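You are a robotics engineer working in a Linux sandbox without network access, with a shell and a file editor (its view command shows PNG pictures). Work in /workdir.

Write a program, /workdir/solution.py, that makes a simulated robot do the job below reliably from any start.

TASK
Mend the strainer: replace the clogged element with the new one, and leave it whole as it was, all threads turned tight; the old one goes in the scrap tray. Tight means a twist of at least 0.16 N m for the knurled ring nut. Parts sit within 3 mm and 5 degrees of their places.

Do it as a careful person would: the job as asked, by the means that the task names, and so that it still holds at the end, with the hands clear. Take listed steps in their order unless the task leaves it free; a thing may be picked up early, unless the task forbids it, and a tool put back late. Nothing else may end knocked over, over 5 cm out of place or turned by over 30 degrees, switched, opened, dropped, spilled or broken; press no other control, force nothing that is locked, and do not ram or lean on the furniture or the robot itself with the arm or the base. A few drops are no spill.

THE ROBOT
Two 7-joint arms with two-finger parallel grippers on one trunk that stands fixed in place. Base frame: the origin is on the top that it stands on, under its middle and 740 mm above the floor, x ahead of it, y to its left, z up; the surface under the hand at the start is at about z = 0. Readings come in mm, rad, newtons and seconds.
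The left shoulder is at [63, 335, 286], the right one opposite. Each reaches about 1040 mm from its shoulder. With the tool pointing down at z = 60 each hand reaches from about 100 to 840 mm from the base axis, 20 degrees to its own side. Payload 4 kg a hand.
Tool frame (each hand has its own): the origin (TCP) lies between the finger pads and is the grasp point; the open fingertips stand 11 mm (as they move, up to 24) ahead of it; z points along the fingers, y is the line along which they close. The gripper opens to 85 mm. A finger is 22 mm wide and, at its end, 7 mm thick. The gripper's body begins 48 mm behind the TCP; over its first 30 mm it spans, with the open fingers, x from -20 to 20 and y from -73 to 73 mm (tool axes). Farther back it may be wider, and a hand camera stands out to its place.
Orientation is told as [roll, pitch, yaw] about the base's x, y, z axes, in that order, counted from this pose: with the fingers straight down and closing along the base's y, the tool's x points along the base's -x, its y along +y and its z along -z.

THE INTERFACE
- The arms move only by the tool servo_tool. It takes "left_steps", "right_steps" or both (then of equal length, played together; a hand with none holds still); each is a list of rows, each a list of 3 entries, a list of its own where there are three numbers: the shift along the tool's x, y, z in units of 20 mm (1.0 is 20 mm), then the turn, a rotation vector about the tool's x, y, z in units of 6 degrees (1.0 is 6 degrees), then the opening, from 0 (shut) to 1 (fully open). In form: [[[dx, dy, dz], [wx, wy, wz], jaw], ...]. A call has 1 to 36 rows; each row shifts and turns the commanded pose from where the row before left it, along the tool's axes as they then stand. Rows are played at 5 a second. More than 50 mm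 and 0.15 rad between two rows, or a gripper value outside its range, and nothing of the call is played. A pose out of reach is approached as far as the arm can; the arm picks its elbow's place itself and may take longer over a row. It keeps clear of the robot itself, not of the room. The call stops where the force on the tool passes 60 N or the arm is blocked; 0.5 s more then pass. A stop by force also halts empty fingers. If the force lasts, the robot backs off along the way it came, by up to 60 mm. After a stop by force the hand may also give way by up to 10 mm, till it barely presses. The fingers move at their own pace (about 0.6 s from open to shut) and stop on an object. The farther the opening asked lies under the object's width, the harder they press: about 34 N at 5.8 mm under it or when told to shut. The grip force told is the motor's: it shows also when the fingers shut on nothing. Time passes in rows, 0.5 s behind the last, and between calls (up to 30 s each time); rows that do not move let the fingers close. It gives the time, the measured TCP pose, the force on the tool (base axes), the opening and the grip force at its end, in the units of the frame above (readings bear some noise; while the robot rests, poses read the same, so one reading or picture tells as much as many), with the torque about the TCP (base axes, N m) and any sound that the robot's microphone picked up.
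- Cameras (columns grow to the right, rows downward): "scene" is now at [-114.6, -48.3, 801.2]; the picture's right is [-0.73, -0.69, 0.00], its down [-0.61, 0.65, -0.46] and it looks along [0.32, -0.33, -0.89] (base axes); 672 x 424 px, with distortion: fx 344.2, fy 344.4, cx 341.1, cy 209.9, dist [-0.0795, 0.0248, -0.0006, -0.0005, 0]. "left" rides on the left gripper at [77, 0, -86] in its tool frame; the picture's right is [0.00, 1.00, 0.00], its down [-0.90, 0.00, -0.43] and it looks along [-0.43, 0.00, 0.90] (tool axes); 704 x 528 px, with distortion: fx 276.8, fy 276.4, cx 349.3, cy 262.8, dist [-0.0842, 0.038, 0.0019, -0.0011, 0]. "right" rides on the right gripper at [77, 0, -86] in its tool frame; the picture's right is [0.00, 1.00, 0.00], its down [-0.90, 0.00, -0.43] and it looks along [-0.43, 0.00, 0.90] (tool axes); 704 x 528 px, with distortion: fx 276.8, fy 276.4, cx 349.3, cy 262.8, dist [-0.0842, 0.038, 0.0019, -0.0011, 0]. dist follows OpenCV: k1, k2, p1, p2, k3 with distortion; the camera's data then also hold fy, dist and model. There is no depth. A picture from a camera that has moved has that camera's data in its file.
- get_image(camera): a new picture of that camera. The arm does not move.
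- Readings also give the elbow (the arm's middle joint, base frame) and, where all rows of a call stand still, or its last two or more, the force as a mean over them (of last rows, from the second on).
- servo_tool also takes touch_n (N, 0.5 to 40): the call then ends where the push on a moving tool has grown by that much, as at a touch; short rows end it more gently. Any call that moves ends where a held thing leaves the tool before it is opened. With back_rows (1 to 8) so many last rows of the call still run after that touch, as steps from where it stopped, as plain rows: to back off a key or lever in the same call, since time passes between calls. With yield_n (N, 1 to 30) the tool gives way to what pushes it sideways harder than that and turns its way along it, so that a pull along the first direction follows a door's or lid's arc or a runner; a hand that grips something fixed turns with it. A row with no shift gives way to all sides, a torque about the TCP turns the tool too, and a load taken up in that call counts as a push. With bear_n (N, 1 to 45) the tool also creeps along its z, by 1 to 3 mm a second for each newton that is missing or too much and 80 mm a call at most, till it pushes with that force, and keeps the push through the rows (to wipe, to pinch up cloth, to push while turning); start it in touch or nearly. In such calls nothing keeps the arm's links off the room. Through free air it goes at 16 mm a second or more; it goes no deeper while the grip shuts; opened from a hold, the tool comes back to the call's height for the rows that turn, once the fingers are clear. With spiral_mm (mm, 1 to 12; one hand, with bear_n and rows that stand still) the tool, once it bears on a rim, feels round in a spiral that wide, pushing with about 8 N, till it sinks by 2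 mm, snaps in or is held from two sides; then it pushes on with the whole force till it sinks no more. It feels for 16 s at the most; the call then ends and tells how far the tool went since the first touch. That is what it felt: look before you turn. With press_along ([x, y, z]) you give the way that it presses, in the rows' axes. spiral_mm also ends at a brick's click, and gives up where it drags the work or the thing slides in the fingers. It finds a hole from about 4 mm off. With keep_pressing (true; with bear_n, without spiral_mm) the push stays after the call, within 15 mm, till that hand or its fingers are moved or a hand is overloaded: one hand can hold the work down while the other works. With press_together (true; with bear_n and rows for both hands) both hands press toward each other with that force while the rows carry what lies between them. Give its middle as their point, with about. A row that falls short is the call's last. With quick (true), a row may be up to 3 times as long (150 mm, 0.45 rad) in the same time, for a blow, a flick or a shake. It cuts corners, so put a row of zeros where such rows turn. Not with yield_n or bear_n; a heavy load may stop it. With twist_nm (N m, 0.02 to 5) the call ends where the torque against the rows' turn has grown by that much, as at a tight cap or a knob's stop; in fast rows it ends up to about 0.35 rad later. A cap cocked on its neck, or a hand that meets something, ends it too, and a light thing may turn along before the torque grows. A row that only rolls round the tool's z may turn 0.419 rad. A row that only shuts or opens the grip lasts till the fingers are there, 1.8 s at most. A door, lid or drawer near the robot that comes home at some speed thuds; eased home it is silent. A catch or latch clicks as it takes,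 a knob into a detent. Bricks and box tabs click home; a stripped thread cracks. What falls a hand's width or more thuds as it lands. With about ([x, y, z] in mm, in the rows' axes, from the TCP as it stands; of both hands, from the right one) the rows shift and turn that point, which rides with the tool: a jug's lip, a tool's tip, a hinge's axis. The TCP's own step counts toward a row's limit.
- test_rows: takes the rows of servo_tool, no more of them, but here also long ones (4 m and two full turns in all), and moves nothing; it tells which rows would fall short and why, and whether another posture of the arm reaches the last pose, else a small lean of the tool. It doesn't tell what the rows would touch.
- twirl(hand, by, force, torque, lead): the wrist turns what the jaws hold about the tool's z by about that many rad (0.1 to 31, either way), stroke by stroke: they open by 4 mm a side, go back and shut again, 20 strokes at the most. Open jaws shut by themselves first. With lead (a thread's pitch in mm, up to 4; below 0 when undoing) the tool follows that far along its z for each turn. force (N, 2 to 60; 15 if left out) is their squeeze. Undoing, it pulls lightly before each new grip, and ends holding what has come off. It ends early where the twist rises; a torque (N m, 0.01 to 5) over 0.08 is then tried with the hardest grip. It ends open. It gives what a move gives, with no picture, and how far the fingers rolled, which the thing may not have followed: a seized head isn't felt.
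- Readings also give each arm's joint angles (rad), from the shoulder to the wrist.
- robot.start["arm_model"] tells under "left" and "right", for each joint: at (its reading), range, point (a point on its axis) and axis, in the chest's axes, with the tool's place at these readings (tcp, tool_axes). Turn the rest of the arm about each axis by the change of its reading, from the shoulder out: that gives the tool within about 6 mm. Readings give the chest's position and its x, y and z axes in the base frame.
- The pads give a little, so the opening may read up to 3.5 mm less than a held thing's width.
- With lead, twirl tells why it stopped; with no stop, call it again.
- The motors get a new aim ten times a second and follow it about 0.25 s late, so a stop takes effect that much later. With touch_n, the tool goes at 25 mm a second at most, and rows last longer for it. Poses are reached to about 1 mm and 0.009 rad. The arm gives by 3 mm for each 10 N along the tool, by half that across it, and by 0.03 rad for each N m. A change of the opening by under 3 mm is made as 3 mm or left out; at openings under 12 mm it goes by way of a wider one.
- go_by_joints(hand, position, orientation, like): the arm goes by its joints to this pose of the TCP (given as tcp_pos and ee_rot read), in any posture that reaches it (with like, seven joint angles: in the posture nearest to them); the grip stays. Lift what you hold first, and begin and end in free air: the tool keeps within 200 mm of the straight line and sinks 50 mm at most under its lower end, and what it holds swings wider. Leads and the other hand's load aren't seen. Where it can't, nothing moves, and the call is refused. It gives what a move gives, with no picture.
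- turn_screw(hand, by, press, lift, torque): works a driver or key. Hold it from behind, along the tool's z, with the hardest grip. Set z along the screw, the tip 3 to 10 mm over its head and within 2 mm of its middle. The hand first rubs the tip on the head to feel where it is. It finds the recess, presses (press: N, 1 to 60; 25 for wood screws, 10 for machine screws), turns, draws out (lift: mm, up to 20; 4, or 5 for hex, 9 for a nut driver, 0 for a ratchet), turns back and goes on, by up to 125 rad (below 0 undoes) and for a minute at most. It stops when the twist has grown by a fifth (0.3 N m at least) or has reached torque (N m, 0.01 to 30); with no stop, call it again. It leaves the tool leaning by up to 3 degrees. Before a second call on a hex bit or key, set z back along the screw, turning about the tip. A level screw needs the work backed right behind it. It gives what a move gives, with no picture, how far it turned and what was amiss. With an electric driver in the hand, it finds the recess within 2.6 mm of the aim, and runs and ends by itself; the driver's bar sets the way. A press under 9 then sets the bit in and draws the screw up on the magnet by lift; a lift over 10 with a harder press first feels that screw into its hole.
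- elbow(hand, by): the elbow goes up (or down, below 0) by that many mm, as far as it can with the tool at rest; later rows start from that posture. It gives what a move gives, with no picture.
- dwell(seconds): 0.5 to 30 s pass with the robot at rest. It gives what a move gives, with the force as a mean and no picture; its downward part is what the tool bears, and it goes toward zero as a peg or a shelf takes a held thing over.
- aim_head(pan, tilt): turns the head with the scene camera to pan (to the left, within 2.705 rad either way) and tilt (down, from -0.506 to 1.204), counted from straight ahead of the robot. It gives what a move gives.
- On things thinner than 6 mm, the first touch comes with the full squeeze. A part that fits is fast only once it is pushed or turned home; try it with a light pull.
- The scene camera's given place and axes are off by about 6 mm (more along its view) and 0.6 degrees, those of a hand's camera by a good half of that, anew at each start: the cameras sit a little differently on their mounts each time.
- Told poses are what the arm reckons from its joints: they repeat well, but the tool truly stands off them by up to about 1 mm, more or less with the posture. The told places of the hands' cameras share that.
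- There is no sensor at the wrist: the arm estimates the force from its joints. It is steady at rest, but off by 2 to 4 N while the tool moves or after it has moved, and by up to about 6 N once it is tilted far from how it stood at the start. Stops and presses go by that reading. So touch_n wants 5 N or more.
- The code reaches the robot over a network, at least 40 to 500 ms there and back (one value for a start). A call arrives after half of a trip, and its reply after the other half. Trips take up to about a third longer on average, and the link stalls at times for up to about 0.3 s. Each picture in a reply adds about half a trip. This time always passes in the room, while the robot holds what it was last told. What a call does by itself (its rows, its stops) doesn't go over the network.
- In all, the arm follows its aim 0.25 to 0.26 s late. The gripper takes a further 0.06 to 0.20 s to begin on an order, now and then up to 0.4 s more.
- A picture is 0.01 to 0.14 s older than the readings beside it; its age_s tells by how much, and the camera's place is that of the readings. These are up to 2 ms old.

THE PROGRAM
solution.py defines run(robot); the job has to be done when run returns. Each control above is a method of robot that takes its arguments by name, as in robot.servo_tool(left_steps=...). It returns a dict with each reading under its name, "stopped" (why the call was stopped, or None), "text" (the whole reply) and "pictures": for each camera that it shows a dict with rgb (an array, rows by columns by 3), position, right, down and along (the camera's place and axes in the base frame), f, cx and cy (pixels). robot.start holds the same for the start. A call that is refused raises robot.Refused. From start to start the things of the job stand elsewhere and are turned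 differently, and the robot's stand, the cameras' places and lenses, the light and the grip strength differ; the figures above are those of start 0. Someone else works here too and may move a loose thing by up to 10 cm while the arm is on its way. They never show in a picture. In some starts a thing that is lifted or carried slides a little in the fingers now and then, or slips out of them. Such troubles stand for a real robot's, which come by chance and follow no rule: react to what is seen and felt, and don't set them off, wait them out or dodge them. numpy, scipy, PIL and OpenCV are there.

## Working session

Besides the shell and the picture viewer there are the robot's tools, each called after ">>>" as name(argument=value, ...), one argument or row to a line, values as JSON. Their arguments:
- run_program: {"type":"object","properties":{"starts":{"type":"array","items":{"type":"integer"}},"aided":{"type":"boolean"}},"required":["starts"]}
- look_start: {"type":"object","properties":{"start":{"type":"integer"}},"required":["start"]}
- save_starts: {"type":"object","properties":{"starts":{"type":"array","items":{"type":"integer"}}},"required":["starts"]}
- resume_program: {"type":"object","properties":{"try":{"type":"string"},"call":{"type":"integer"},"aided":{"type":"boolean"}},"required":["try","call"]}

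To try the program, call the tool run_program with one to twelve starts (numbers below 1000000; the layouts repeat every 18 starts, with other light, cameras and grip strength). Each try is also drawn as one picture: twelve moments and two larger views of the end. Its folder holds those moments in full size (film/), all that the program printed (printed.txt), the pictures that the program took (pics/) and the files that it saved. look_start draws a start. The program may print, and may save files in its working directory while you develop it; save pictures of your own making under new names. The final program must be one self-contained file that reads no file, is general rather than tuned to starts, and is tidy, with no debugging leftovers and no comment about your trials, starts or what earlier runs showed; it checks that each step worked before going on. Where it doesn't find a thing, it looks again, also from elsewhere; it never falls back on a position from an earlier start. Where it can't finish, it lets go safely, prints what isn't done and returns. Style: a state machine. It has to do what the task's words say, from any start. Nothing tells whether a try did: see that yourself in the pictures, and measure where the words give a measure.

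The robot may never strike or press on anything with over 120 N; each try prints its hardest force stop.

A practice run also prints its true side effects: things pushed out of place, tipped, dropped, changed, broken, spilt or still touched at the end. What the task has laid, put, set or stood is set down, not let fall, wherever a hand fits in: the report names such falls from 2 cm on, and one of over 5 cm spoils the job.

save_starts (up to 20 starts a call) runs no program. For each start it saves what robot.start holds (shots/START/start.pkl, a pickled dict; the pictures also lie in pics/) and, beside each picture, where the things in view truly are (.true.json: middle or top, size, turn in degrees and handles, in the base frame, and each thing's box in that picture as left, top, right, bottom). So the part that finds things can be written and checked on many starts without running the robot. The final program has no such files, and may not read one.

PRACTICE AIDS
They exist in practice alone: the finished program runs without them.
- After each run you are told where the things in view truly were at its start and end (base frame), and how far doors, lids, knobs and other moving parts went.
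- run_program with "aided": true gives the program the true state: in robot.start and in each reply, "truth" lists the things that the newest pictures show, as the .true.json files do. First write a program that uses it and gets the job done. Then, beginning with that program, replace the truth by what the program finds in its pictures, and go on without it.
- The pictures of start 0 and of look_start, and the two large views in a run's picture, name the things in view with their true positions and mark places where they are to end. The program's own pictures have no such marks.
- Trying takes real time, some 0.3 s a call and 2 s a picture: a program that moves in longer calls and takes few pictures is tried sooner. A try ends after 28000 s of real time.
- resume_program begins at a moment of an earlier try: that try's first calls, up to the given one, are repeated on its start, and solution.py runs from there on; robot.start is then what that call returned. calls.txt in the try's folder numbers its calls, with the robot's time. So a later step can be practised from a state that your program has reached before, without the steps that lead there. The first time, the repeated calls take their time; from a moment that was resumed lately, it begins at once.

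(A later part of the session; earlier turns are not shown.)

```bash
cd /workdir && cat src/d_eyes.py src/z_aid.py; cat ed.py sl.sh lg.sh; ls runs | tail -30
```

```text
# ------------------------------------------------------------------ finding things

class Scout:
    """Takes pictures, and keeps what they tell of the bench and the things on it."""

    HEAD_AIMS = [(-0.6, 1.0), (-1.2, 1.0), (0.0, 1.0), (0.6, 1.0)]

    def __init__(self, robot, bench, left, right):
        self.robot, self.bench, self.left, self.right = robot, bench, left, right
        self.offsets = {camera: np.zeros(3) for camera in robot.start["pictures"]}   # errors of the told places
        self.calibrated = set()
        self.plate = self.leaflet = self.roll = self.tray = None                     # x, y, yaw
        self.places = {}                                                             # of the loose parts
        self.overviews = [self.view(camera, robot.start) for camera in self.offsets]

    def view(self, camera, reply):
        arms = np.vstack([self.left.balls(), self.right.balls()])
        return View(reply["pictures"][camera], self.offsets[camera], arms)

    def look(self, camera):
        return self.view(camera, self.robot.get_image(camera=camera))

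    def make_way(self, arm):
        (self.right if arm is self.left else self.left).rest()

    def look_at(self, arm, point):
        """Take a hand's camera to where it has a clear sight of the point. Returns its picture, or None."""
        poses = arm.poses_at(grid(*[np.arange(-240, 241, 60)] * 2, [180, 320]) + [*point[:2], 0], [0], Arm.TWISTS[::2])
        cameras = poses[..., :3] + tool_axes(poses) @ CAMERA_MOUNT
        x, y, z = np.einsum("...i,...ij->j...", point - cameras, tool_axes(poses))
        with self.bench.without("strainer", "plate", "tray"):
            clear = self.bench.distance(np.linspace(cameras, point, 16)[:-2]).min(0)
        framed = (-0.4 * z < x) & (x < 0.05 * z) & (abs(y) < 0.6 * z) & (clear > 15)
        penalty = np.where(framed, np.linalg.norm([x, y, z], axis=0) / 25 - np.minimum(clear, 60) / 4, np.inf)
        if framed.any():
            self.make_way(arm)
            if arm.approach(poses, 10, penalty=penalty) is not None:
                return self.look(arm.side)
        return None

    def search(self, see, around):
        """Take pictures from ever new places, first near this point, till see(picture) finds what it looks for."""
        unseen = self.bench.spots(30, within=1000, margin=25)
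        with self.bench.without("tray"):
            unseen = unseen[self.bench.distance(unseen) > 12]
        cameras = ["left", "right", "scene"]
        for _ in range(16):
            if cameras:
                view = self.look(cameras.pop(0))
            elif len(unseen):
                crowd = (np.linalg.norm(unseen[:, None] - unseen, axis=-1) < 100).sum(1)
                target = unseen[(np.sqrt(crowd) / (100 + np.linalg.norm(unseen[:, :2] - around[:2], axis=1))).argmax()]
                arms = sorted((self.left, self.right), key=lambda arm: abs(np.linalg.norm(target[:2] - arm.base) - 450))
                view = self.look_at(arms[0], target) or self.look_at(arms[1], target)
                unseen = unseen[np.linalg.norm(unseen - target, axis=1) > (50 if view else 100)]
            else:
                break
            if view and see(view):
                return True
            if view and len(unseen):
                probes = unseen[:, None] + [[0, 0, 0], [20, 0, 0], [-20, 0, 0], [0, 20, 0], [0, -20, 0], [0, 0, 50]]
                wood = view.sample(view.wood + view.mask(self.bench), probes)
                unseen = unseen[np.isnan(wood).any(1) | (wood[:, 0] < 0.5)]
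        return False

    # The things that stay where they are.

    def fit(self, name, outline, views, places, gap, least):
        with self.bench.without(name):
            place, match = outline.fit(views, self.bench, places, gap)
        return place[:3] if match > least else None

    def survey(self):
        """Find the bench, the leaflet, the paper roll and the strainer in the overviews. False if one is missing."""
        views, bench = self.overviews, self.bench
        middles = grid(np.arange(0, 601, 30), np.arange(-300, 301, 30), [0])
        places = [to_base(middles, (0, 0, yaw)) + [0, 0, yaw] for yaw in np.radians(np.arange(-90, 91, 3))]
        bench.place = self.fit("wall", BENCH_OUTLINE, views, np.concatenate(places), 25, 0.25)
        if bench.place is None:
            return False
        bench.solids["wall"] = wall_solid(bench.place)
        yaws = bench.place[2] + np.radians(np.arange(-60, 61, 6))
        self.see_leaflet(views, turned(bench.spots(25, margin=90), yaws), 20)
        self.see_roll(views, bench.spots(15, margin=40), 15)
        yaws = bench.place[2] + np.radians([-8, 0, 8, 82, 90, 98])
        with bench.without("strainer"):
            plate = self.fit("plate", PLATE_OUTLINE, views, turned(bench.spots(12, within=700, margin=40), yaws), 9, 0.25)
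        if plate is not None:
            self.note_plate(plate)
        return all(place is not None for place in (self.leaflet, self.roll, self.plate))

    def see_leaflet(self, views, places, gap):
        place = self.fit("leaflet", LEAFLET_OUTLINE, views, places, gap, 0.4)
        if place is not None:
            self.leaflet, self.bench.solids["leaflet"] = place, leaflet_solid(place)

    def see_roll(self, views, places, gap):
        place = self.fit("roll", ROLL_OUTLINE, views, places, gap, 0.4)
        if place is not None:
            self.roll, self.bench.solids["roll"] = place, post_solid(place, ROLL_RADIUS, ROLL_HEIGHT)

    def see_tray(self, view):
        spots = self.bench.spots(15, margin=40)
        spots = spots[np.nan_to_num(view.sample(view.red, spots[:, None] + [0, 0, 15])[:, 0]) > 0.4]
        yaws = np.radians(np.arange(0, 180, 12))
        place = self.fit("tray", TRAY_OUTLINE, [view], turned(spots, yaws), 10, 0.55) if len(spots) else None
        if place is not None:
            self.tray, self.bench.solids["tray"] = place, tray_solid(place)
        return place is not None

    def note_plate(self, place):
        plate, barbs = post_solid(place, 76, 10), post_solid(place, 56, 42)
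        self.plate, self.bench.solids["plate"] = place, lambda points: np.minimum(plate(points), barbs(points))
        self.note_top(DOME.seat + DOME.height)

    def note_top(self, top):
        self.top, self.bench.solids["strainer"] = top, post_solid(self.plate, BODY_RADIUS, top)

    def plate_in(self, view, close=True):
        """Where the strainer's plate seems to be in this picture: its middle (x, y, lift) and its yaw."""
        places = turned(self.bench.spots(4, self.plate, 36), self.plate[2] + np.array([-0.05, 0, 0.05]))
        with self.bench.without("plate", None if close else "strainer"):
            place, match = PLATE_OUTLINE.fit([view], self.bench, places, 4 if close else 6, with_lift=close)
        if match < 0.35:
            raise Setback("the strainer's plate is not to be made out")
        return place[[0, 1, 3]], place[2]

    def locate_plate(self, views):
        """From left-hand pictures at several yaws: the plate's true place, and the error of the camera's."""
        seen, yaws = zip(*[self.plate_in(view) for view in views])
        rows = np.vstack([np.column_stack([np.eye(3)[:, :2], -view.axes.T]) for view in views])
        solution = np.linalg.lstsq(rows, np.concatenate(seen), rcond=None)[0]
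        if (abs((rows @ solution).reshape(-1, 3) - seen) > [2.5, 2.5, 5]).any():
            raise Setback("the pictures of the strainer do not agree")
        self.offsets["left"] += solution[2:]
        self.calibrated.add("left")
        self.note_plate(np.array([*solution[:2], np.mean(yaws)]))

    def calibrate(self, camera, view):
        """Correct a camera's place so that it sees the plate where it is, then refit the tall things."""
        seen = self.plate_in(view, close=camera != "scene")[0]
        self.offsets[camera] += view.axes @ ([*self.plate[:2], 0] - seen)
        self.calibrated.add(camera)
        self.overviews.append(view)
        views = [view for view in self.overviews if any(view.offset is self.offsets[name] for name in self.calibrated)]
        self.see_leaflet(views, turned(self.bench.spots(8, self.leaflet, 32), self.leaflet[2] + np.array([-0.03, 0, 0.03])), 8)
        self.see_roll(views, self.bench.spots(8, self.roll, 32), 8)

    def ready(self, arm):
        """Give an arm room to work, and have its camera calibrated."""
        self.make_way(arm)
        if arm.side not in self.calibrated:
            view = self.look_at(arm, self.plate * [1, 1, 0])
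            if view is None:
                raise Setback(f"the {arm.side} hand's camera gets no sight of the strainer")
            self.calibrate(arm.side, view)

    # The loose parts.

    def note(self, part, place):
        """Record where a loose part is, or (None) that it is not known to be on the bench."""
        self.places.pop(part, None)
        self.bench.solids.pop(part.label, None)
        if place is not None:
            self.places[part] = place
            size = (part.radius, part.height) if place.lie is None else (part.height / 2 + 4, 2 * part.radius)
            self.bench.solids[part.label] = post_solid(place.xy, *size)

    def see_part(self, part, view, around=(0, 0), within=800):
        """Look for a part on the bench in this picture, and record its place if it is there."""
        with self.bench.without(part.label):
            spot, match = STANDING[part].fit([view], self.bench, self.bench.spots(5, around, within), 4)
            twin = {NEW: OLD, OLD: NEW}.get(part)
            is_twin = twin in self.places and STANDING[twin].fit([view], self.bench, spot[None, :3], 4)[1] > match + 0.1
        if match < 0.48:
            return False
        self.note(twin if is_twin else part, Place(spot[:2], None))
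        return not is_twin

    def find(self, part, around):
        if part not in self.places and not self.search(lambda view: self.see_part(part, view), around):
            raise Setback(f"the {part.label} is nowhere to be seen")
        return self.places[part]

    def watch(self):
        """Follow up the loose parts that have been moved since they were last seen."""
        view = self.look("scene")
        for part, place in list(self.places.items()):
            if self.see_part(part, view, place.xy, 130) and np.linalg.norm(self.places[part].xy - place.xy) < 15:
                self.note(part, place)

    def tray_is_filled(self, view):
        floor = to_base(grid(np.arange(-54, 55, 4), np.arange(-34, 35, 4), [TRAY_FLOOR + 10]), self.tray)
        with self.bench.without("tray", OLD.label):
            red = view.sample(view.red + view.mask(self.bench), floor[None])
        return (red < 0.45).mean() > 0.04




# ---- development only: a log
import json, pickle, time, traceback
np.set_printoptions(precision=1, suppress=True, linewidth=170)
NAMES = {NEW: 'new element', OLD: 'clogged element', DOME: 'knurled ring nut'}
class Log:
    def __init__(s, robot):
        s.job = None; s.r = robot; s.start = robot.start; s.Refused = robot.Refused; s.n = 0; s.clock = 0; s.truth = {}; s.now = {}; s.last = robot.start; s.f = open('log.txt', 'w'); s.views = []
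        for t in robot.start.get('truth', []): s.truth[t['name']] = t
    def say(s, *a):
        print(f'#{s.n} [{s.clock:.0f}]', *a, file=s.f, flush=True)
    def __getattr__(s, name):
        def call(**kw):
            s.n += 1
            try: r = getattr(s.r, name)(**kw)
            except s.Refused as e:
                s.say(name, 'REFUSED', e); raise
            s.clock = r.get('clock', s.clock)
            for t in r.get('truth', []): s.truth[t['name']] = t
            tr = '; '.join(f"{t['name'][:3]} {np.array(t['centre'])} y{t['yaw']:.0f} t{t['tilt']}" for t in r.get('truth', []) if t['name'][:3] in ('new', 'cle', 'knu', 'clo'))
            if name == 'servo_tool':
                s.last = r
                h = 'left' if 'left_steps' in kw else 'right'; rows = kw[h + '_steps']
                o = {k: v for k, v in kw.items() if 'steps' not in k}
                gap = ''
                if s.job:
                    arm = getattr(s.job, h); el = np.array(r[h + '_elbow']); ax = Rotation.from_euler("xyz", r[h + '_ee_rot']).as_matrix() * [-1, 1, -1]
                    wr = np.array(r[h + '_tcp_pos']) - HAND_LENGTH * ax[:, 2]
                    P = np.vstack([np.linspace([*arm.base, SHOULDER_Z], el, 9), np.linspace(el, wr, 9)])
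                    g = {k: f(P).min() - 48 for k, f in s.job.bench.solids.items() if k in ('leaflet', 'roll', 'wall')}
                    gap = ' '.join(f'NEAR {k} {v:.0f}' for k, v in g.items() if v < 30) + f' as{to_local(el, [*arm.base, arm.polar(np.array([*wr, 0, 0]))[1]])[1]:.0f}'
                s.say(h[0].upper() + gap, len(rows), o or '', r[h + '_tcp_pos'], r[h + '_ee_rot'], 'F', r[h + '_wrist_force'], 'Tz', r[h + '_ft_torque'][2], 'w', r[h + '_grip_width'], 'g', r[h + '_grasp_force'], 'q3', r[h + '_joint angles'][2], 'STOP ' + r['stopped'][:110] if r['stopped'] else '', [l for l in r['text'].split('\n') if 'sound' in l.lower() or 'heard' in l.lower() or 'since' in l] or '', '|', tr if tr != s.now.get('tr') else ''); s.now['tr'] = tr
            elif name == 'test_rows':
                if 'every row is in reach' not in r['text']: s.say('test', r['text'][:200].replace('\n', ' '))
            elif name == 'get_image':
                s.say('pic', kw['camera'], '|', tr if tr != s.now.get('tr') else ''); s.now['tr'] = tr
                s.views.append(dict(n=s.n, camera=kw['camera'], truth=r.get('truth'), known=dict(s.truth), state={k: v for k, v in s.last.items() if k not in ('pictures', 'truth', 'text')}))
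                pickle.dump(s.views, open('views.pkl', 'wb'))
            elif name == 'elbow': h = kw['hand']; s.say('SEE elbow', h, s.last[h + '_elbow'], '->', r[h + '_elbow'], r[h + '_tcp_pos'], r[h + '_ee_rot'], r['stopped'])
            else: s.say(name, kw)
            return r
        return call
def _spy(cls, name, show):
    f = getattr(cls, name)
    def g(self, *a, **k):
        r = f(self, *a, **k); LOG.say('SEE', name, show(self, r, *a)); return r
    setattr(cls, name, g)
def _off(place, name):
    t = LOG.truth.get(name)
    if place is None or t is None: return place
    return f"{np.array(place[:2])} err {np.array(place[:2]) - (t.get('centre') or t['top'])[:2]}" + (f" yaw {(math.degrees(place[2]) - t['yaw'] + 90) % 180 - 90:.1f}" if len(place) > 2 else '')
_fit = Outline.fit
MATCH = []
def _fit2(self, *a, **k):
    r = _fit(self, *a, **k); MATCH.append(round(float(r[1]), 2)); return r
Outline.fit = _fit2
def _m():
    m = MATCH[:]; MATCH.clear(); return m
_fixed = lambda s, r, *a: f"{r} {_m()} plate {_off(s.plate, 'knurled ring nut')} leaf {_off(s.leaflet, 'strainer leaflet')} roll {_off(s.roll, 'shop paper roll')} {s.offsets[a[0]] if a else s.offsets['left']}"
_spy(Scout, 'survey', _fixed); _spy(Scout, 'calibrate', _fixed)
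_spy(Scout, 'see_tray', lambda s, r, *a: f"{r} {_m()} {_off(s.tray, 'scrap')}")
_spy(Scout, 'tray_is_filled', lambda s, r, *a: r)
_spy(Scout, 'see_part', lambda s, r, *a: f"{a[0].label} {r} {_m()} " + (f"{_off(s.places[a[0]].xy, NAMES[a[0]])} lie {s.places[a[0]].lie}" if r else ''))
_spy(Job, 'feel_top', lambda s, r: round(r, 1)); _spy(Job, 'bears_twist', lambda s, r, *y: f'{r} undone {s.undone:.1f}')
_spy(Arm, 'sweep', lambda s, r: np.array(r))
for _s in State:
    def _wrap(f, name):
        def g(self):
            t = time.process_time(); LOG.say('=====', name)
            try: return f(self)
            except Exception as e: LOG.say('!!!!!', repr(e)); raise
            finally: LOG.say('----- cpu', round(time.process_time() - t, 1))
        return g
    if _s is not State.DONE: setattr(Job, _s.name.lower(), _wrap(getattr(Job, _s.name.lower()), _s.name))
def run(robot):
    global LOG
    LOG = Log(robot)
    LOG.job = Job(LOG); LOG.job.run()
    import resource; LOG.say('SEE memory MB', resource.getrusage(resource.RUSAGE_SELF).ru_maxrss // 1024)
def sub(p,a,b):
    s=open(p).read(); assert s.count(a)>=1,(p,a); open(p,'w').write(s.replace(a,b))
def cut(p,a,b,new):
    s=open(p).read(); i=s.index(a); j=s.index(b,i) if b else len(s); open(p,'w').write(s[:i]+new+s[j:])
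A,B,C,D,J,Z='src/a_head.py','src/b_sight.py','src/c_motion.py','src/d_eyes.py','src/e_job.py','src/z_aid.py'
#!/bin/bash
# short log: states, SEE, setbacks, stops
grep -E '=====|SEE|!!!!!|STOP|REFUSED|test |sound|heard|NEAR' runs/$1/log.txt | sed -E 's/STOP stopped in row ([0-9]+) \([a-z]+ hand\): (.{0,42})[^|]*/STOP r\1 \2 /; s/\.0([],; ])/\1/g; s/\[ +/[/g; s/\. +/ /g; s/\.\]/]/g; s/  +/ /g; s/\| new.*//' | cut -c1-${2:-200}
#!/bin/bash
# lg.sh run from to width
awk -v a=$2 -v b=$3 '{n=substr($1,2)+0} n>=a&&n<=b' runs/$1/log.txt | sed -E 's/STOP stopped in row ([0-9]+) \([a-z]+ hand\): (.{0,42})[^|]*/STOP r\1 \2 /; s/\.0([],; ])/\1/g; s/\[ +/[/g; s/\. +/ /g; s/\.\]/]/g; s/  +/ /g' | cut -c1-${4:-260}
019_start17
019_start4
019_start5
019_start6
019_start7
019_start8
020_start11
020_start17
020_start6
020_start7
021_start17
022_start17
022_start35
023_start1
023_start13
023_start2
023_start3
024_start17
024_start19
024_start20
024_start21
024_start24
024_start26
024_start27
024_start28
024_start29
024_start30
024_start34
024_start53
025_start17
```

```bash
cd /workdir && ls runs/025_start17; cat runs/025_start17/printed.txt | head -60 | cut -c1-250; cat t_sw.py; cat src/z_lay.py | head -60
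```

```text
calls.txt
film
film.png
printed.txt
solution.py
[60.8, -220.7, 78.7] [0.001, 0.001, -2.307] [1.78, 0.815, 0.377, 1.438, -0.333, 0.949, -2.15]
[99.4, -888.4, 389.8] [-1.288, 0.675, 0.625] spare mm at dyaw 0,.3,.6,.9: ['95', '95', '4robot', '4robot'] yaw range (99, '') (99, '')
[263.3, -853.2, 390.5] [-0.993, 0.684, 0.623] spare mm at dyaw 0,.3,.6,.9: ['95', '95', '-1other', '-2other'] yaw range (99, '') (99, '')
[407.2, -769.6, 390.7] [-0.696, 0.679, 0.62] spare mm at dyaw 0,.3,.6,.9: ['95', '95', '-2other', '-2other'] yaw range (99, '') (99, '')
[251.1, -904.1, 388.0] [-1.253, 0.885, -0.01] spare mm at dyaw 0,.3,.6,.9: ['95', '95', '4robot', '3robot'] yaw range (99, '') (99, '')
[-122.4, -860.3, 390.7] [-1.895, 0.654, 0.035] spare mm at dyaw 0,.3,.6,.9: ['95', '95', '5robot', '4robot'] yaw range (99, '') (99, '')
[-312.7, -746.9, 389.8] [-2.286, 0.648, 0.052] spare mm at dyaw 0,.3,.6,.9: ['95', '95', '5other', '4other'] yaw range (99, '') (99, '')
clock: 98.5
left_tcp_pos: [60.5, -220.7, 78.4]
left_ee_rot: [0.002, 0.002, -2.55]
left_wrist_force: [0.7, -0.2, 1.1]
left_ft_torque: [-0.02, 0.13, -0.06]
left_grip_width: 70.3
left_grasp_force: 0.0
left_joint angles: [1.745, 0.81, 0.314, 1.436, -0.278, 0.939, -1.951]
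left_elbow: [11.8, 28.0, 574.9]
left hand out of reach, approached as far as the arm can: row 2 (row 2: the arm would meet the robot's body; short by 0.0 mm and 0.157 rad)
right_tcp_pos: [-312.2, -747.1, 390.1]
right_ee_rot: [-0.002, -0.001, -0.803]
right_wrist_force: [0.2, -0.5, 0.8]
right_ft_torque: [0.13, -0.05, -0.03]
right_grip_width: 85.1
right_grasp_force: 0.0
right_joint angles: [-2.285, 0.646, 0.054, 0.674, -0.037, 1.82, -1.625]
right_elbow: [-109.9, -518.0, 621.0]
left joints allow a turn about the tool's z of: [0.0, -0.698]
chest position: [-0.1, -0.1, 285.8]
chest axes: [[1.0, 0.0, 0.0], [0.0, 1.0, 0.0], [0.0, 0.0, 1.0]]
head pan, tilt: [-0.702, 0.942]
['stopped', 'text', 'clock', 'left_tcp_pos', 'left_ee_rot', 'left_wrist_force', 'left_ft_torque', 'left_grip_width', 'left_grasp_force', 'left_joint angles', 'left_elbow', 'left hand out of reach, approached as far as the arm can', 'right_tcp_pos', '
from pt import *
for s in map(int,sys.argv[1:]):
    st=shot(s)[0]; j=Job.__new__(Job); b=Bench(); r=types.SimpleNamespace(start=st); A=Arm(r,'left',b); R=Arm(r,'right',b)
    T={**L[s%18],'_plate':L[s%18]['knurled ring nut']}; P=furnish(b,T); del b.solids['strainer']; A.opening=70; A.width=70
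    tw=np.arange(0.25,6.1,0.25); poses=A.poses_at([*P[:2],78.5],[0],tw)[0,0]
    print(s,'base',R.base); print('twist',' '.join(f'{t:4.1f}' for t in tw)); print('all  ',' '.join(f'{t:4.0f}' for t in A.room(poses)))
    sp=hand_spheres(70); c=poses[...,None,:3]+sp[:,:3]@np.swapaxes(tool_axes(poses),-1,-2)
    for k,f in b.solids.items():
        d=f(c)-sp[:,3]
        if d.min()<15: print(f'{k[:5]:5}',' '.join(f'{t:4.0f}' for t in d.min(-1))); print('  sph',' '.join(f'{t:4.0f}' for t in d.argmin(-1)))


# ---- development only: a log
import json, pickle, time, traceback
np.set_printoptions(precision=1, suppress=True, linewidth=170)
NAMES = {NEW: 'new element', OLD: 'clogged element', DOME: 'knurled ring nut'}
class Log:
    def __init__(s, robot):
        s.job = None; s.r = robot; s.start = robot.start; s.Refused = robot.Refused; s.n = 0; s.clock = 0; s.truth = {}; s.now = {}; s.last = robot.start; s.f = open('log.txt', 'w'); s.views = []
        for t in robot.start.get('truth', []): s.truth[t['name']] = t
    def say(s, *a):
        print(f'#{s.n} [{s.clock:.0f}]', *a, file=s.f, flush=True)
    def __getattr__(s, name):
        def call(**kw):
            s.n += 1
            try: r = getattr(s.r, name)(**kw)
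            except s.Refused as e:
                s.say(name, 'REFUSED', e); raise
            s.clock = r.get('clock', s.clock)
            for t in r.get('truth', []): s.truth[t['name']] = t
            tr = '; '.join(f"{t['name'][:3]} {np.array(t['centre'])} y{t['yaw']:.0f} t{t['tilt']}" for t in r.get('truth', []) if t['name'][:3] in ('new', 'cle', 'knu', 'clo'))
            if name == 'servo_tool':
                s.last = r
                h = 'left' if 'left_steps' in kw else 'right'; rows = kw[h + '_steps']
                o = {k: v for k, v in kw.items() if 'steps' not in k}
                gap = ''
                if s.job:
                    arm = getattr(s.job, h); el = np.array(r[h + '_elbow']); ax = Rotation.from_euler("xyz", r[h + '_ee_rot']).as_matrix() * [-1, 1, -1]
                    wr = np.array(r[h + '_tcp_pos']) - HAND_LENGTH * ax[:, 2]
                    P = np.vstack([np.linspace([*arm.base, SHOULDER_Z], el, 9), np.linspace(el, wr, 9)])
                    g = {k: f(P).min() - 48 for k, f in s.job.bench.solids.items() if k in ('leaflet', 'roll', 'wall')}
                    gap = ' '.join(f'NEAR {k} {v:.0f}' for k, v in g.items() if v < 30)
                s.say(h[0].upper() + gap, len(rows), o or '', r[h + '_tcp_pos'], r[h + '_ee_rot'], 'F', r[h + '_wrist_force'], 'Tz', r[h + '_ft_torque'][2], 'w', r[h + '_grip_width'], 'g', r[h + '_grasp_force'], 'q3', r[h + '_joint angles'][2], 'STOP ' + r['stopped'][:110] if r['stopped'] else '', [l for l in r['text'].split('\n') if 'sound' in l.lower() or 'heard' in l.lower() or 'since' in l] or '', '|', tr if tr != s.now.get('tr') else ''); s.now['tr'] = tr
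            elif name == 'test_rows':
                if 'every row is in reach' not in r['text']: s.say('test', r['text'][:200].replace('\n', ' '))
            elif name == 'get_image':
                s.say('pic', kw['camera'], '|', tr if tr != s.now.get('tr') else ''); s.now['tr'] = tr
                s.views.append(dict(n=s.n, camera=kw['camera'], truth=r.get('truth'), known=dict(s.truth), state={k: v for k, v in s.last.items() if k not in ('pictures', 'truth', 'text')}))
                pickle.dump(s.views, open('views.pkl', 'wb'))
            else: s.say(name, kw)
            return r
        return call
def _spy(cls, name, show):
    f = getattr(cls, name)
    def g(self, *a, **k):
        r = f(self, *a, **k); LOG.say('SEE', name, show(self, r, *a)); return r
    setattr(cls, name, g)
def _off(place, name):
    t = LOG.truth.get(name)
    if place is None or t is None: return place
    return f"{np.array(place[:2])} err {np.array(place[:2]) - (t.get('centre') or t['top'])[:2]}" + (f" yaw {(math.degrees(place[2]) - t['yaw'] + 90) % 180 - 90:.1f}" if len(place) > 2 else '')
_fit = Outline.fit
MATCH = []
def _fit2(self, *a, **k):
    r = _fit(self, *a, **k); MATCH.append(round(float(r[1]), 2)); return r
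Outline.fit = _fit2
def _m():
    m = MATCH[:]; MATCH.clear(); return m
_fixed = lambda s, r, *a: f"{r} {_m()} plate {_off(s.plate, 'knurled ring nut')} leaf {_off(s.leaflet, 'strainer leaflet')} roll {_off(s.roll, 'shop paper roll')} {s.offsets[a[0]] if a else s.offsets['left']}"
_spy(Scout, 'survey', _fixed); _spy(Scout, 'calibrate', _fixed)
```

```bash
cd /workdir && ./sl.sh 024_start17 170 | head -120
```

```text
#0 [0] ===== SURVEY
#0 [0] SEE survey True [0.87, 0.73, 0.62, 0.72] plate [60.8 -230.2] err [-1.2 -9.2] yaw -0.1 leaf [351.2 -256.2] err [-2.8 -11.2] yaw -0.8 roll [401.2 -614.5] err [-0.8 2
#6 [14] SEE survey True [1, 0.81, 0.77, 0.72] plate [60.8 -230.2] err [-1.2 -9.2] yaw -0.4 leaf [351.9 -256.9] err [-2.1 -11.9] yaw -0.8 roll [395.2 -630 ] err [-6.8 -13 
#7 [14] SEE see_part new element False [0.46] 
#8 [14] SEE see_part new element False [0.14] 
#9 [14] SEE see_part new element False [0.13] 
#14 [33] SEE see_part new element False [0.18] 
#21 [45] SEE see_part new element True [0.9] [175 -429.8] err [6 6.2] lie None
#21 [45] ===== LOCATE
#42 [75] SEE calibrate None [0.69, 0.82, 0.77, 0.79, 0.7, 0.81, 0.72] plate [60.9 -220.8] err [-1.1 0.2] yaw 0.5 leaf [351.4 -246.9] err [-2.6 -1.9] yaw -0.8 roll [399.2 
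#42 [75] SEE see_part new element False [0.05] 
#42 [75] SEE see_part new element True [0.95] [169.4 -435.6] err [0.4 0.4] lie None
#42 [75] ===== UNSCREW
#49 [87] SEE sweep [3.8 4.8]
#210 [307] !!!!! Setback('the fingers have not got the ring nut')
#210 [307] ===== UNSCREW
#217 [314] test left hand would fall short: row 4, 5, 6, 7 (row 4: the arm would meet the other arm; short by 0 mm and 0.122 rad; another posture of the arm reaches the l
#218 [314] test left hand would fall short: row 4, 5, 6, 7 (row 4: the arm would meet the other arm; short by 0 mm and 0.087 rad; another posture of the arm reaches the l
#219 [314] test left hand would fall short: row 5, 6, 7 (row 5: the arm would meet the other arm; short by 0 mm and 0.105 rad; another posture of the arm reaches the last
#220 [314] test left hand would fall short: row 5, 6, 7 (row 5: the arm would meet the other arm; short by 0 mm and 0.052 rad; another posture of the arm reaches the last
#221 [314] test left hand would fall short: row 7 (row 7: the arm would meet the other arm; short by 0 mm and 0.07 rad; no clear posture reaches the last pose from here; 
#222 [314] SEE sweep [3.8 4.3]
#500 [680] ===== LIFT_DOME
#501 [680] SEE see_part new element False [0.01] 
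#514 [705] L as18 22 {'touch_n': 6} [-98.6, -301.4, 50.7] [-0.005, 0.002, -2.306] F [-0.8, 0.9, -0.3] Tz 0.08 w 43.9 g 32.4 q3 -0.084 STOP r21 the force on the tool chang
#515 [706] L as18 4 {'touch_n': 6} [-98.8, -301.6, 50.6] [-0.002, 0, -2.304] F [-0.8, 1.5, -0.6] Tz 0.03 w 43.9 g 33.2 q3 -0.08 STOP r3 the force on the tool changed by a
#517 [709] ===== PULL_OLD
#518 [709] SEE see_part new element False [0.03] 
#518 [709] SEE see_part dome False [0] 
#528 [722] test left hand would fall short: row 27 (row 27: the arm would meet the robot's body; short by 9 mm and 0.017 rad; another posture of the arm reaches the last 
#529 [722] test left hand would fall short: row 27 (row 27: the arm would meet the robot's body; short by 9 mm and 0.017 rad; another posture of the arm reaches the last 
#533 [729] !!!!! Setback('the left arm was stopped on its way: it fell short')
#533 [729] ===== PULL_OLD
#534 [729] SEE see_part new element False [0.04] 
#534 [729] SEE see_part dome False [0] 
#537 [736] L as81 22 {'touch_n': 6} [-118.9, -141.1, 47.9] [0, -0.002, -2.424] F [-1, 1.4, 0.4] Tz -0.12 w 29.7 g 32.8 q3 -0.41 STOP r20 the force on the tool changed by 
#538 [738] L as81 4 {'touch_n': 6} [-118.9, -141.1, 47.9] [0, -0.002, -2.424] F [-0.9, 1.2, 0.2] Tz -0.05 w 29.7 g 32.8 q3 -0.408 STOP r3 the force on the tool changed by
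#540 [741] ===== FIT_NEW
#541 [741] SEE see_part new element False [0.04, 0.03] 
#541 [741] SEE see_part dome False [0] 
#541 [741] SEE see_part clogged element False [0, 0] 
#554 [765] SEE calibrate None [0.84, 0.83, 0.62] plate [60.9 -220.8] err [158.9 80.2] yaw 11.5 leaf [351.6 -246.9] err [-2.4 -1.9] yaw -0.8 roll [402.2 -616.5] err [0.2 0
#560 [777] SEE see_part new element True [0.79, 0.34] [166.6 -435.8] err [-2.4 0.2] lie None
#563 [782] SEE see_part new element True [0.76, 0.21] [165.8 -434.9] err [-3.2 1.1] lie None
#572 [801] R as-108 22 {'touch_n': 6} [-80.3, -200.3, 45.2] [0, -0.349, -0.75] F [-0.5, 0.7, 3.3] Tz 0.02 w 29 g 33.3 q3 -0.564 STOP r20 the force on the tool changed by 
#573 [802] R as-108 5 {'touch_n': 6} [-80.3, -200.3, 45.2] [0, -0.349, -0.752] F [-0.6, 0.5, 2.5] Tz 0.01 w 29 g 33.5 q3 -0.564 STOP r3 the force on the tool changed by a
#591 [832] SEE see_part new element True [0.68, 0.34] [-82.7 -198.3] err [-0.7 0.7] lie None
#593 [834] SEE see_part new element True [0.71, 0.35] [-82.5 -198.8] err [-0.5 0.2] lie None
#596 [839] SEE see_part new element True [0.6, 0.18] [-82.5 -198.5] err [-0.5 0.5] lie None
#606 [857] L as30 14 {'touch_n': 6} [61.2, -220.5, 108.1] [0, -0.002, -2.057] F [0.3, 0.9, 0.5] Tz 0.02 w 30 g 32.9 q3 -0.15 STOP r14 the force on the tool changed by as 
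#607 [859] L as30 3 {'touch_n': 6} [61.2, -220.5, 108.1] [0, -0.004, -2.057] F [-0.1, 0.7, 0.7] Tz 0.01 w 30 g 32.8 q3 -0.148 STOP r3 the force on the tool changed by as 
#614 [869] L as27 17 {'touch_n': 6} [60.9, -221, 140.9] [0, -0.002, -2.057] F [1.2, 0.3, 1.7] Tz 0.02 w 0 g 22.9 q3 -0.141 STOP r13 the force on the tool changed by as mu
#615 [870] L as27 7 {'touch_n': 6} [60.5, -221.6, 141] [0, -0.004, -2.059] F [1.1, 0.7, 0.5] Tz -0.01 w 0 g 27.1 q3 -0.138 STOP r4 the force on the tool changed by as muc
#617 [873] SEE feel_top 117.5
#617 [873] ===== FIT_DOME
#618 [873] SEE see_part dome True [0.61] [-99.1 -301.6] err [-1.1 -0.6] lie None
#618 [873] SEE see_part clogged element False [0.04] 
#623 [878] SEE see_part dome True [0.92] [-99 -299.7] err [-1 1.3] lie None
#626 [882] SEE see_part dome True [0.89] [-98.5 -300 ] err [-0.5 1 ] lie None
#635 [900] L as23 14 {'touch_n': 6} [61.2, -220.5, 108.5] [0.002, 0.002, -2.065] F [0.7, 1.8, 0.9] Tz 0.03 w 43.9 g 32.7 q3 -0.105 STOP r14 the force on the tool changed 
#636 [901] L as23 3 {'touch_n': 6} [61.3, -220.6, 108.5] [0.002, 0.002, -2.065] F [0.6, 1.4, 1.1] Tz 0.06 w 43.9 g 32.5 q3 -0.103 STOP r3 the force on the tool changed by
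#643 [911] L as21 18 {'touch_n': 6} [60.8, -221.1, 144.9] [0.002, 0.002, -2.065] F [-1.7, 2.1, 2] Tz 0.08 w 0 g 23 q3 -0.098 STOP r11 the force on the tool changed by as 
#644 [913] L as21 9 {'touch_n': 6} [60.7, -221.1, 144.9] [0.002, 0.002, -2.065] F [-1.6, 2.7, 2.2] Tz 0.16 w 0 g 23.5 q3 -0.096 STOP r3 the force on the tool changed by a
#646 [915] SEE feel_top 121.4
#646 [915] ===== TIGHTEN
#653 [922] test left hand would fall short: row 2, 3, 4, 5, 6, 7 (row 2: the arm would meet the other arm; short by 0 mm and 0.087 rad; another posture of the arm reaches
#654 [922] test left hand would fall short: row 2, 3, 4, 5, 6, 7 (row 2: the arm would meet the other arm; short by 0 mm and 0.052 rad; another posture of the arm reaches
#655 [922] test left hand would fall short: row 3, 4, 5, 6, 7 (row 3: the arm would meet the other arm; short by 0 mm and 0.07 rad; another posture of the arm reaches the
#656 [922] test left hand would fall short: row 3, 4, 5, 6, 7 (row 3: the arm would meet the other arm; short by 0 mm and 0.052 rad; another posture of the arm reaches th
#657 [922] SEE sweep [3.9 4.5]
#689 [962] SEE bears_twist False undone 36.9
#739 [1024] SEE bears_twist False undone 33.6
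#759 [1048] SEE bears_twist False undone 33.6
#791 [1088] SEE bears_twist False undone 32.3
#841 [1154] SEE bears_twist False undone 29.0
#885 [1205] SEE bears_twist False undone 27.1
#905 [1226] SEE bears_twist False undone 27.0
#925 [1249] SEE bears_twist False undone 27.0
#945 [1270] SEE bears_twist False undone 27.0
#965 [1291] SEE bears_twist False undone 27.0
#985 [1312] SEE bears_twist False undone 27.0
#1005 [1333] SEE bears_twist False undone 26.9
#1025 [1354] SEE bears_twist False undone 26.9
#1045 [1374] SEE bears_twist False undone 26.9
#1065 [1395] SEE bears_twist False undone 26.9
#1085 [1416] SEE bears_twist False undone 26.9
#1105 [1436] SEE bears_twist False undone 26.9
#1125 [1457] SEE bears_twist False undone 26.8
#1145 [1478] SEE bears_twist False undone 26.8
#1165 [1498] SEE bears_twist False undone 26.8
#1185 [1519] SEE bears_twist False undone 26.8
#1205 [1540] SEE bears_twist False undone 26.8
#1225 [1560] SEE bears_twist False undone 26.8
#1245 [1581] SEE bears_twist False undone 26.7
#1265 [1601] SEE bears_twist False undone 26.7
#1285 [1622] SEE bears_twist False undone 26.7
#1305 [1642] SEE bears_twist False undone 26.7
#1325 [1663] SEE bears_twist False undone 26.7
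#1345 [1684] SEE bears_twist False undone 26.7
#1365 [1704] SEE bears_twist False undone 26.7
#1385 [1727] SEE bears_twist False undone 26.6
#1405 [1749] SEE bears_twist False undone 26.6
#1425 [1772] SEE bears_twist False undone 26.6
#1445 [1793] SEE bears_twist False undone 26.6
#1465 [1815] SEE bears_twist False undone 26.6
#1509 [1869] SEE bears_twist False undone 24.3
#1529 [1890] SEE bears_twist False undone 24.3
#1549 [1912] SEE bears_twist False undone 24.3
#1575 [1944] SEE bears_twist False undone 23.6
#1595 [1969] SEE bears_twist False undone 23.6
#1669 [2060] SEE bears_twist False undone 18.2
#1689 [2084] SEE bears_twist False undone 18.1
#1793 [2212] SEE bears_twist False undone 10.8
#1796 [2216] !!!!! Setback('the ring nut does not come tight')
#1796 [2216] ===== TIGHTEN
#1803 [2223] test left hand would fall short: row 2, 3, 4, 5, 6, 7 (row 2: the arm would meet the other arm; short by 0 mm and 0.087 rad; another posture of the arm reach
#1804 [2223] test left hand would fall short: row 2, 3, 4, 5, 6, 7 (row 2: the arm would meet the other arm; short by 0 mm and 0.052 rad; another posture of the arm reach
#1805 [2223] test left hand would fall short: row 3, 4, 5, 6, 7 (row 3: the arm would meet the other arm; short by 0 mm and 0.07 rad; another posture of the arm reaches t
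#1806 [2223] test left hand would fall short: row 3, 4, 5, 6, 7 (row 3: the arm would meet the other arm; short by 0 mm and 0.052 rad; another posture of the arm reaches 
#1807 [2223] SEE sweep [3.9 4.5]
```

```bash
cd /workdir && ls runs/024_start28; cat runs/024_start28/printed.txt | cut -c1-300; ./sl.sh 024_start28 190 | grep -v "test " | head -70
```

```text
calls.txt
film
film.png
log.txt
pics
printed.txt
solution.py
views.pkl
The strainer is mended, and the clogged element is in the scrap tray.
#0 [0] ===== SURVEY
#0 [0] SEE survey True [0.76, 0.96, 0.72, 0.67] plate [67.5 -149.3] err [5.5 0.7] yaw 0.6 leaf [403.1 -66.9] err [-0.9 1.1] yaw -0.5 roll [399.8 -542.8] err [-2.2 3.2] yaw -49 [0 0 0]
#6 [14] SEE survey True [0.93, 0.97, 0.8, 0.67] plate [67.5 -149.3] err [5.5 0.7] yaw 0.7 leaf [403.1 -66.2] err [-0.9 1.8] yaw -0.5 roll [399.8 -542.8] err [-2.2 3.2] yaw -49 [0 0 0]
#7 [14] SEE see_part new element True [0.82] [183.6 -167 ] err [-0.4 6 ] lie None
#7 [14] ===== LOCATE
#28 [54] SEE calibrate None [0.64, 0.66, 0.74, 0.77, 0.65, 0.93, 0.68] plate [62.4 -151.2] err [0.4 -1.2] yaw -0.4 leaf [401.6 -66.5] err [-2.4 1.5] yaw -0.4 roll [401.8 -540.3] err [-0.2 5.
#28 [54] SEE see_part new element True [0.94] [183.6 -173.9] err [-0.4 -0.9] lie None
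#28 [54] ===== UNSCREW
#35 [66] SEE sweep [-1.3 1.8]
#121 [245] ===== LIFT_DOME
#122 [245] SEE see_part new element False [0.05] 
#134 [268] L as53 22 {'touch_n': 6} [-98.1, -231.7, 50.9] [0, -0.002, 0.33] F [-0.4, 0.6, 1.8] Tz 0.27 w 43.9 g 27 q3 -0.271 STOP r21 the force on the tool changed by as much a 
#135 [269] L as53 4 {'touch_n': 6} [-98, -231.7, 50.9] [0, 0, 0.33] F [0.1, 0.3, 0.8] Tz 0.01 w 43.9 g 28 q3 -0.271 STOP r3 the force on the tool changed by as much a 
#137 [272] ===== PULL_OLD
#138 [272] SEE see_part new element False [0.02] 
#138 [272] SEE see_part dome False [0] 
#151 [295] L as30 22 {'touch_n': 6} [182.2, -51.5, 48.1] [0.003, 0.002, 0.92] F [-0.9, 0, 2.1] Tz 0.34 w 29.6 g 27.8 q3 -0.134 STOP r20 the force on the tool changed by as much a 
#152 [297] L as30 5 {'touch_n': 6} [182.3, -51.5, 48.1] [0.003, 0.002, 0.92] F [-0.8, 0, 1.7] Tz 0.25 w 29.6 g 27.9 q3 -0.134 STOP r3 the force on the tool changed by as much a | 
#154 [300] ===== FIT_NEW
#155 [300] SEE see_part new element False [0.04, 0.04] 
#155 [300] SEE see_part dome True [0.52] [-96.1 -238.7] err [1.9 -7.7] lie None
#155 [300] SEE see_part clogged element False [0.2, 0.12] 
#159 [305] SEE see_part new element True [0.84, 0.47] [184.6 -173.9] err [0.6 -0.9] lie None
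#162 [309] SEE see_part new element True [0.74, 0.36] [184.4 -174.8] err [0.4 -1.8] lie None
#170 [322] L as66 14 {'touch_n': 6} [62.5, -150.2, 118] [-0.005, 0.002, 0.124] F [0.7, 0.8, 0.8] Tz 0.19 w 29.9 g 27.4 q3 -0.372 STOP r10 the force on the tool changed by as much a 
#171 [323] L as66 6 {'touch_n': 6} [62.7, -150.8, 118.9] [-0.005, 0.002, 0.124] F [0.3, 0.8, 1.3] Tz 0.19 w 29.9 g 27.9 q3 -0.374 STOP r3 the force on the tool changed by as much a 
#172 [328] L as67 3 {'bear_n': 8, 'spiral_mm': 4} [63, -150.8, 108.3] [0.002, 0.005, 0.124] F [0.2, 0.9, 2.2] Tz 0.17 w 29.9 g 28 q3 -0.375 STOP r3 it sank and bears again, or is held from t
#179 [339] L as67 17 {'touch_n': 6} [61.9, -150.8, 140.8] [-0.002, -0.004, 0.133] F [-0.5, -0.1, 1.1] Tz 0.2 w 0 g 20.2 q3 -0.396 STOP r12 the force on the tool changed by as much a | 
#180 [340] L as67 7 {'touch_n': 6} [62.1, -150.9, 140.8] [-0.002, -0.004, 0.133] F [-0.2, -0.2, 1.5] Tz 0.15 w 0 g 20 q3 -0.398 STOP r3 the force on the tool changed by as much a 
#182 [343] SEE feel_top 117.3
#182 [343] ===== FIT_DOME
#183 [343] SEE see_part clogged element True [0.7] [179.3 -50.4] err [-3.7 0.6] lie None
#183 [343] SEE see_part dome True [0.52] [-96.6 -238.7] err [1.4 -7.7] lie None
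#188 [348] SEE see_part dome True [0.94] [-96.9 -232.2] err [1.1 -1.2] lie None
#191 [352] SEE see_part dome True [0.9] [-97.1 -232.6] err [0.9 -1.6] lie None
#199 [369] L as73 14 {'touch_n': 6} [62.3, -150.7, 108.4] [0.002, 0.002, 0.131] F [-0.6, 1.4, 3] Tz 0.04 w 43.9 g 28.2 q3 -0.41 STOP r14 the force on the tool changed by as much a 
#200 [370] L as73 3 {'touch_n': 6} [62.2, -150.7, 108.4] [0.002, 0.002, 0.131] F [-0.7, 1.2, 2.9] Tz 0.04 w 43.9 g 28.1 q3 -0.412 STOP r3 the force on the tool changed by as much a | 
#207 [380] L as73 18 {'touch_n': 6} [62.6, -152, 144.6] [0.002, 0.002, 0.131] F [-0.8, 1.6, 2.1] Tz 0.19 w 0 g 17.9 q3 -0.443 STOP r11 the force on the tool changed by as much a | 
#208 [382] L as74 9 {'touch_n': 6} [62.5, -152.1, 144.6] [-0.002, 0.002, 0.131] F [-1.2, 1.3, 1.7] Tz 0.16 w 0 g 18.5 q3 -0.445 STOP r3 the force on the tool changed by as much a | 
#210 [384] SEE feel_top 121.1
#210 [384] ===== TIGHTEN
#217 [392] SEE sweep [-1.2 1.8]
#245 [452] L as45 17 {'twist_nm': 0.3} [61.8, -150.4, 78.3] [-0.003, 0, 0.978] F [-1, 0.2, 0.6] Tz 0.09 w 57.5 g 16.9 q3 -0.23 STOP r6 the torque grew by the amount asked; the c 
#261 [472] SEE bears_twist False undone 29.6
#265 [479] L as28 17 {'twist_nm': 0.3} [61.8, -151.6, 78.8] [0, 0.002, 1.391] F [0.7, 0.3, -0.2] Tz 0.05 w 58.1 g 17.3 q3 -0.131 STOP r4 the torque grew by the amount asked; the c 
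#281 [498] SEE bears_twist False undone 29.2
#297 [536] L as139 17 {'twist_nm': 0.3} [61.3, -149.4, 78.1] [-0.002, 0, -0.808] F [0.7, 0.9, 0.5] Tz 0.02 w 57.5 g 16.9 q3 -0.745 STOP r16 the torque grew by the amount asked; the c 
#313 [555] SEE bears_twist False undone 20.5
#323 [577] L as65 17 {'twist_nm': 0.3} [61, -150.9, 78.3] [-0.003, -0.002, 0.852] F [-0.3, 0.1, 0.6] Tz 0.12 w 58.1 g 16.7 q3 -0.342 STOP r7 the torque grew by the amount asked; the c 
#339 [597] SEE bears_twist False undone 16.5
#361 [643] L as41 17 {'twist_nm': 0.3} [62.3, -151.6, 78.1] [-0.002, 0.002, 1.593] F [-0.1, 1.9, 0.6] Tz -0.06 w 57.5 g 18.1 q3 -0.202 STOP r4 the torque grew by the amount asked; the c 
#377 [662] SEE bears_twist True undone 7.2
#391 [679] SEE bears_twist True undone 7.2
#394 [684] ===== FIND_TRAY
#405 [702] SEE calibrate None [0.54, 0.91, 0.71] plate [62.4 -151.2] err [0.4 -1.2] yaw 77.6 leaf [402.1 -66.8] err [-1.9 1.2] yaw -0.3 roll [401.3 -545.3] err [-0.7 0.7] yaw -49 [-2.2 1.3 2
#406 [702] SEE see_tray False [0.53] None
#407 [702] SEE see_tray False [] None
#408 [702] SEE see_tray False [] None
#414 [718] SEE see_tray True [1] [707.8 -212.5] err [-0.2 3.5] yaw 0.6
#418 [723] SEE see_tray True [1] [705.6 -214.7] err [-2.4 1.3] yaw 0.6
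#419 [723] SEE tray_is_filled False
#419 [723] ===== SCRAP_OLD
#426 [738] SEE elbow right [271.9, -237, 638] -> [171, -209, 673] [182.1, -51.4, 91.8] [0.002, 0.005, 3.098] None
#427 [738] SEE see_part clogged element True [0.92] [183.8 -51.6] err [0.8 -0.6] lie None
#430 [742] SEE see_part clogged element True [0.88] [185.1 -51.9] err [2.1 -0.9] lie None
#440 [760] SEE see_tray True [0.98] [705.6 -215 ] err [-2.4 1 ] yaw 0.3
#441 [765] R as11 22 {'touch_n': 6} [705.2, -214.7, 51.4] [-0.002, 0, 2.112] F [1.6, 0.9, 1.2] Tz 0.11 w 29.9 g 27.4 q3 0.12 STOP r21 the force on the tool changed by as much a | clo [704 -2
#442 [767] R as11 4 {'touch_n': 6} [705.7, -214.4, 51.4] [-0.003, 0, 2.112] F [1.3, 0.9, 0.8] Tz 0.02 w 29.9 g 27.4 q3 0.122 STOP r3 the force on the tool changed by as much a | clo [705 -21
#446 [771] SEE tray_is_filled True
#446 [771] ===== CLEAR
```

```bash
cd /workdir && cat runs/024_start21/printed.txt | cut -c1-300; ./sl.sh 024_start21 230 | grep -v "test " | sed -n '/FIT_DOME/,/TIGHTEN/p' | head -50
```

```text
Setback while trying to put back the dome and the ring nut: the dome did not find its seat.
The strainer is mended, and the clogged element is in the scrap tray.
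#212 [390] ===== FIT_DOME
#213 [390] SEE see_part dome True [0.87] [203.9 -42.5] err [-0.1 -1.5] lie None
#213 [390] SEE see_part clogged element True [0.77] [279.9 37.7] err [-4.1 -1.3] lie None
#218 [395] SEE see_part dome True [0.96] [204.2 -41.3] err [0.2 -0.3] lie None
#221 [400] SEE see_part dome True [0.94] [203.9 -40.9] err [-0.1 0.1] lie None
#229 [416] L as80 14 {'touch_n': 6} [203.4, -221.6, 112.1] [0.003, 0.003, 0.136] F [-0.5, 0.9, 2] Tz 0.3 w 44 g 20.9 q3 -0.457 STOP r13 the force on the tool changed by as much a 
#230 [417] L as78 4 {'touch_n': 6} [203.3, -221.5, 112.3] [0.002, 0, 0.143] F [0.6, 0.1, -0.2] Tz 0.24 w 44 g 21 q3 -0.454 STOP r3 the force on the tool changed by as much a | 
#236 [447] L as100 22 {'touch_n': 6} [44.4, -161.3, 51.7] [0.005, 0.002, -0.148] F [-1.8, 0.1, 0.2] Tz 0.28 w 44 g 21.3 q3 -0.513 STOP r19 the force on the tool changed by as much a 
#237 [449] L as101 5 {'touch_n': 6} [44.4, -161.3, 51.7] [0.005, 0.002, -0.148] F [-1.9, 0.2, 0.3] Tz 0.24 w 44 g 20.9 q3 -0.513 STOP r3 the force on the tool changed by as much a | 
#239 [452] !!!!! Setback('the dome did not find its seat')
#239 [452] ===== FIT_DOME
#240 [452] SEE see_part clogged element True [0.78] [280.7 38 ] err [-3.3 -1 ] lie None
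#240 [452] SEE see_part dome False [0.01] 
#244 [455] SEE see_part dome True [0.95] [45.4 -161.4] err [0.4 -0.4] lie None
#247 [459] SEE see_part dome True [0.94] [45.2 -161 ] err [0.2 -0 ] lie None
#255 [476] L as88 14 {'touch_n': 6} [204, -221.3, 107.9] [0.005, 0.002, 0.138] F [-0.8, -0.3, 1.2] Tz 0.14 w 44 g 20.4 q3 -0.511 STOP r14 the force on the tool changed by as much a 
#256 [477] L as88 2 {'touch_n': 6} [204, -221.3, 107.9] [0.005, 0.002, 0.138] F [-0.2, -0.2, -0.2] Tz 0.13 w 44 g 20.5 q3 -0.513 STOP r2 the force on the tool changed by as much a | 
#263 [487] L as87 17 {'touch_n': 6} [203.8, -221.8, 144.8] [-0.002, 0.005, 0.138] F [0.6, 0.5, 1.9] Tz 0.23 w 0 g 11 q3 -0.534 STOP r11 the force on the tool changed by as much a | 
#264 [488] L as87 9 {'touch_n': 6} [203.6, -221.7, 144.7] [0, 0.005, 0.138] F [0.8, 1.1, 1.2] Tz 0.24 w 0 g 11.3 q3 -0.534 STOP r3 the force on the tool changed by as much a | 
#266 [491] SEE feel_top 121.2
#266 [491] ===== TIGHTEN
```

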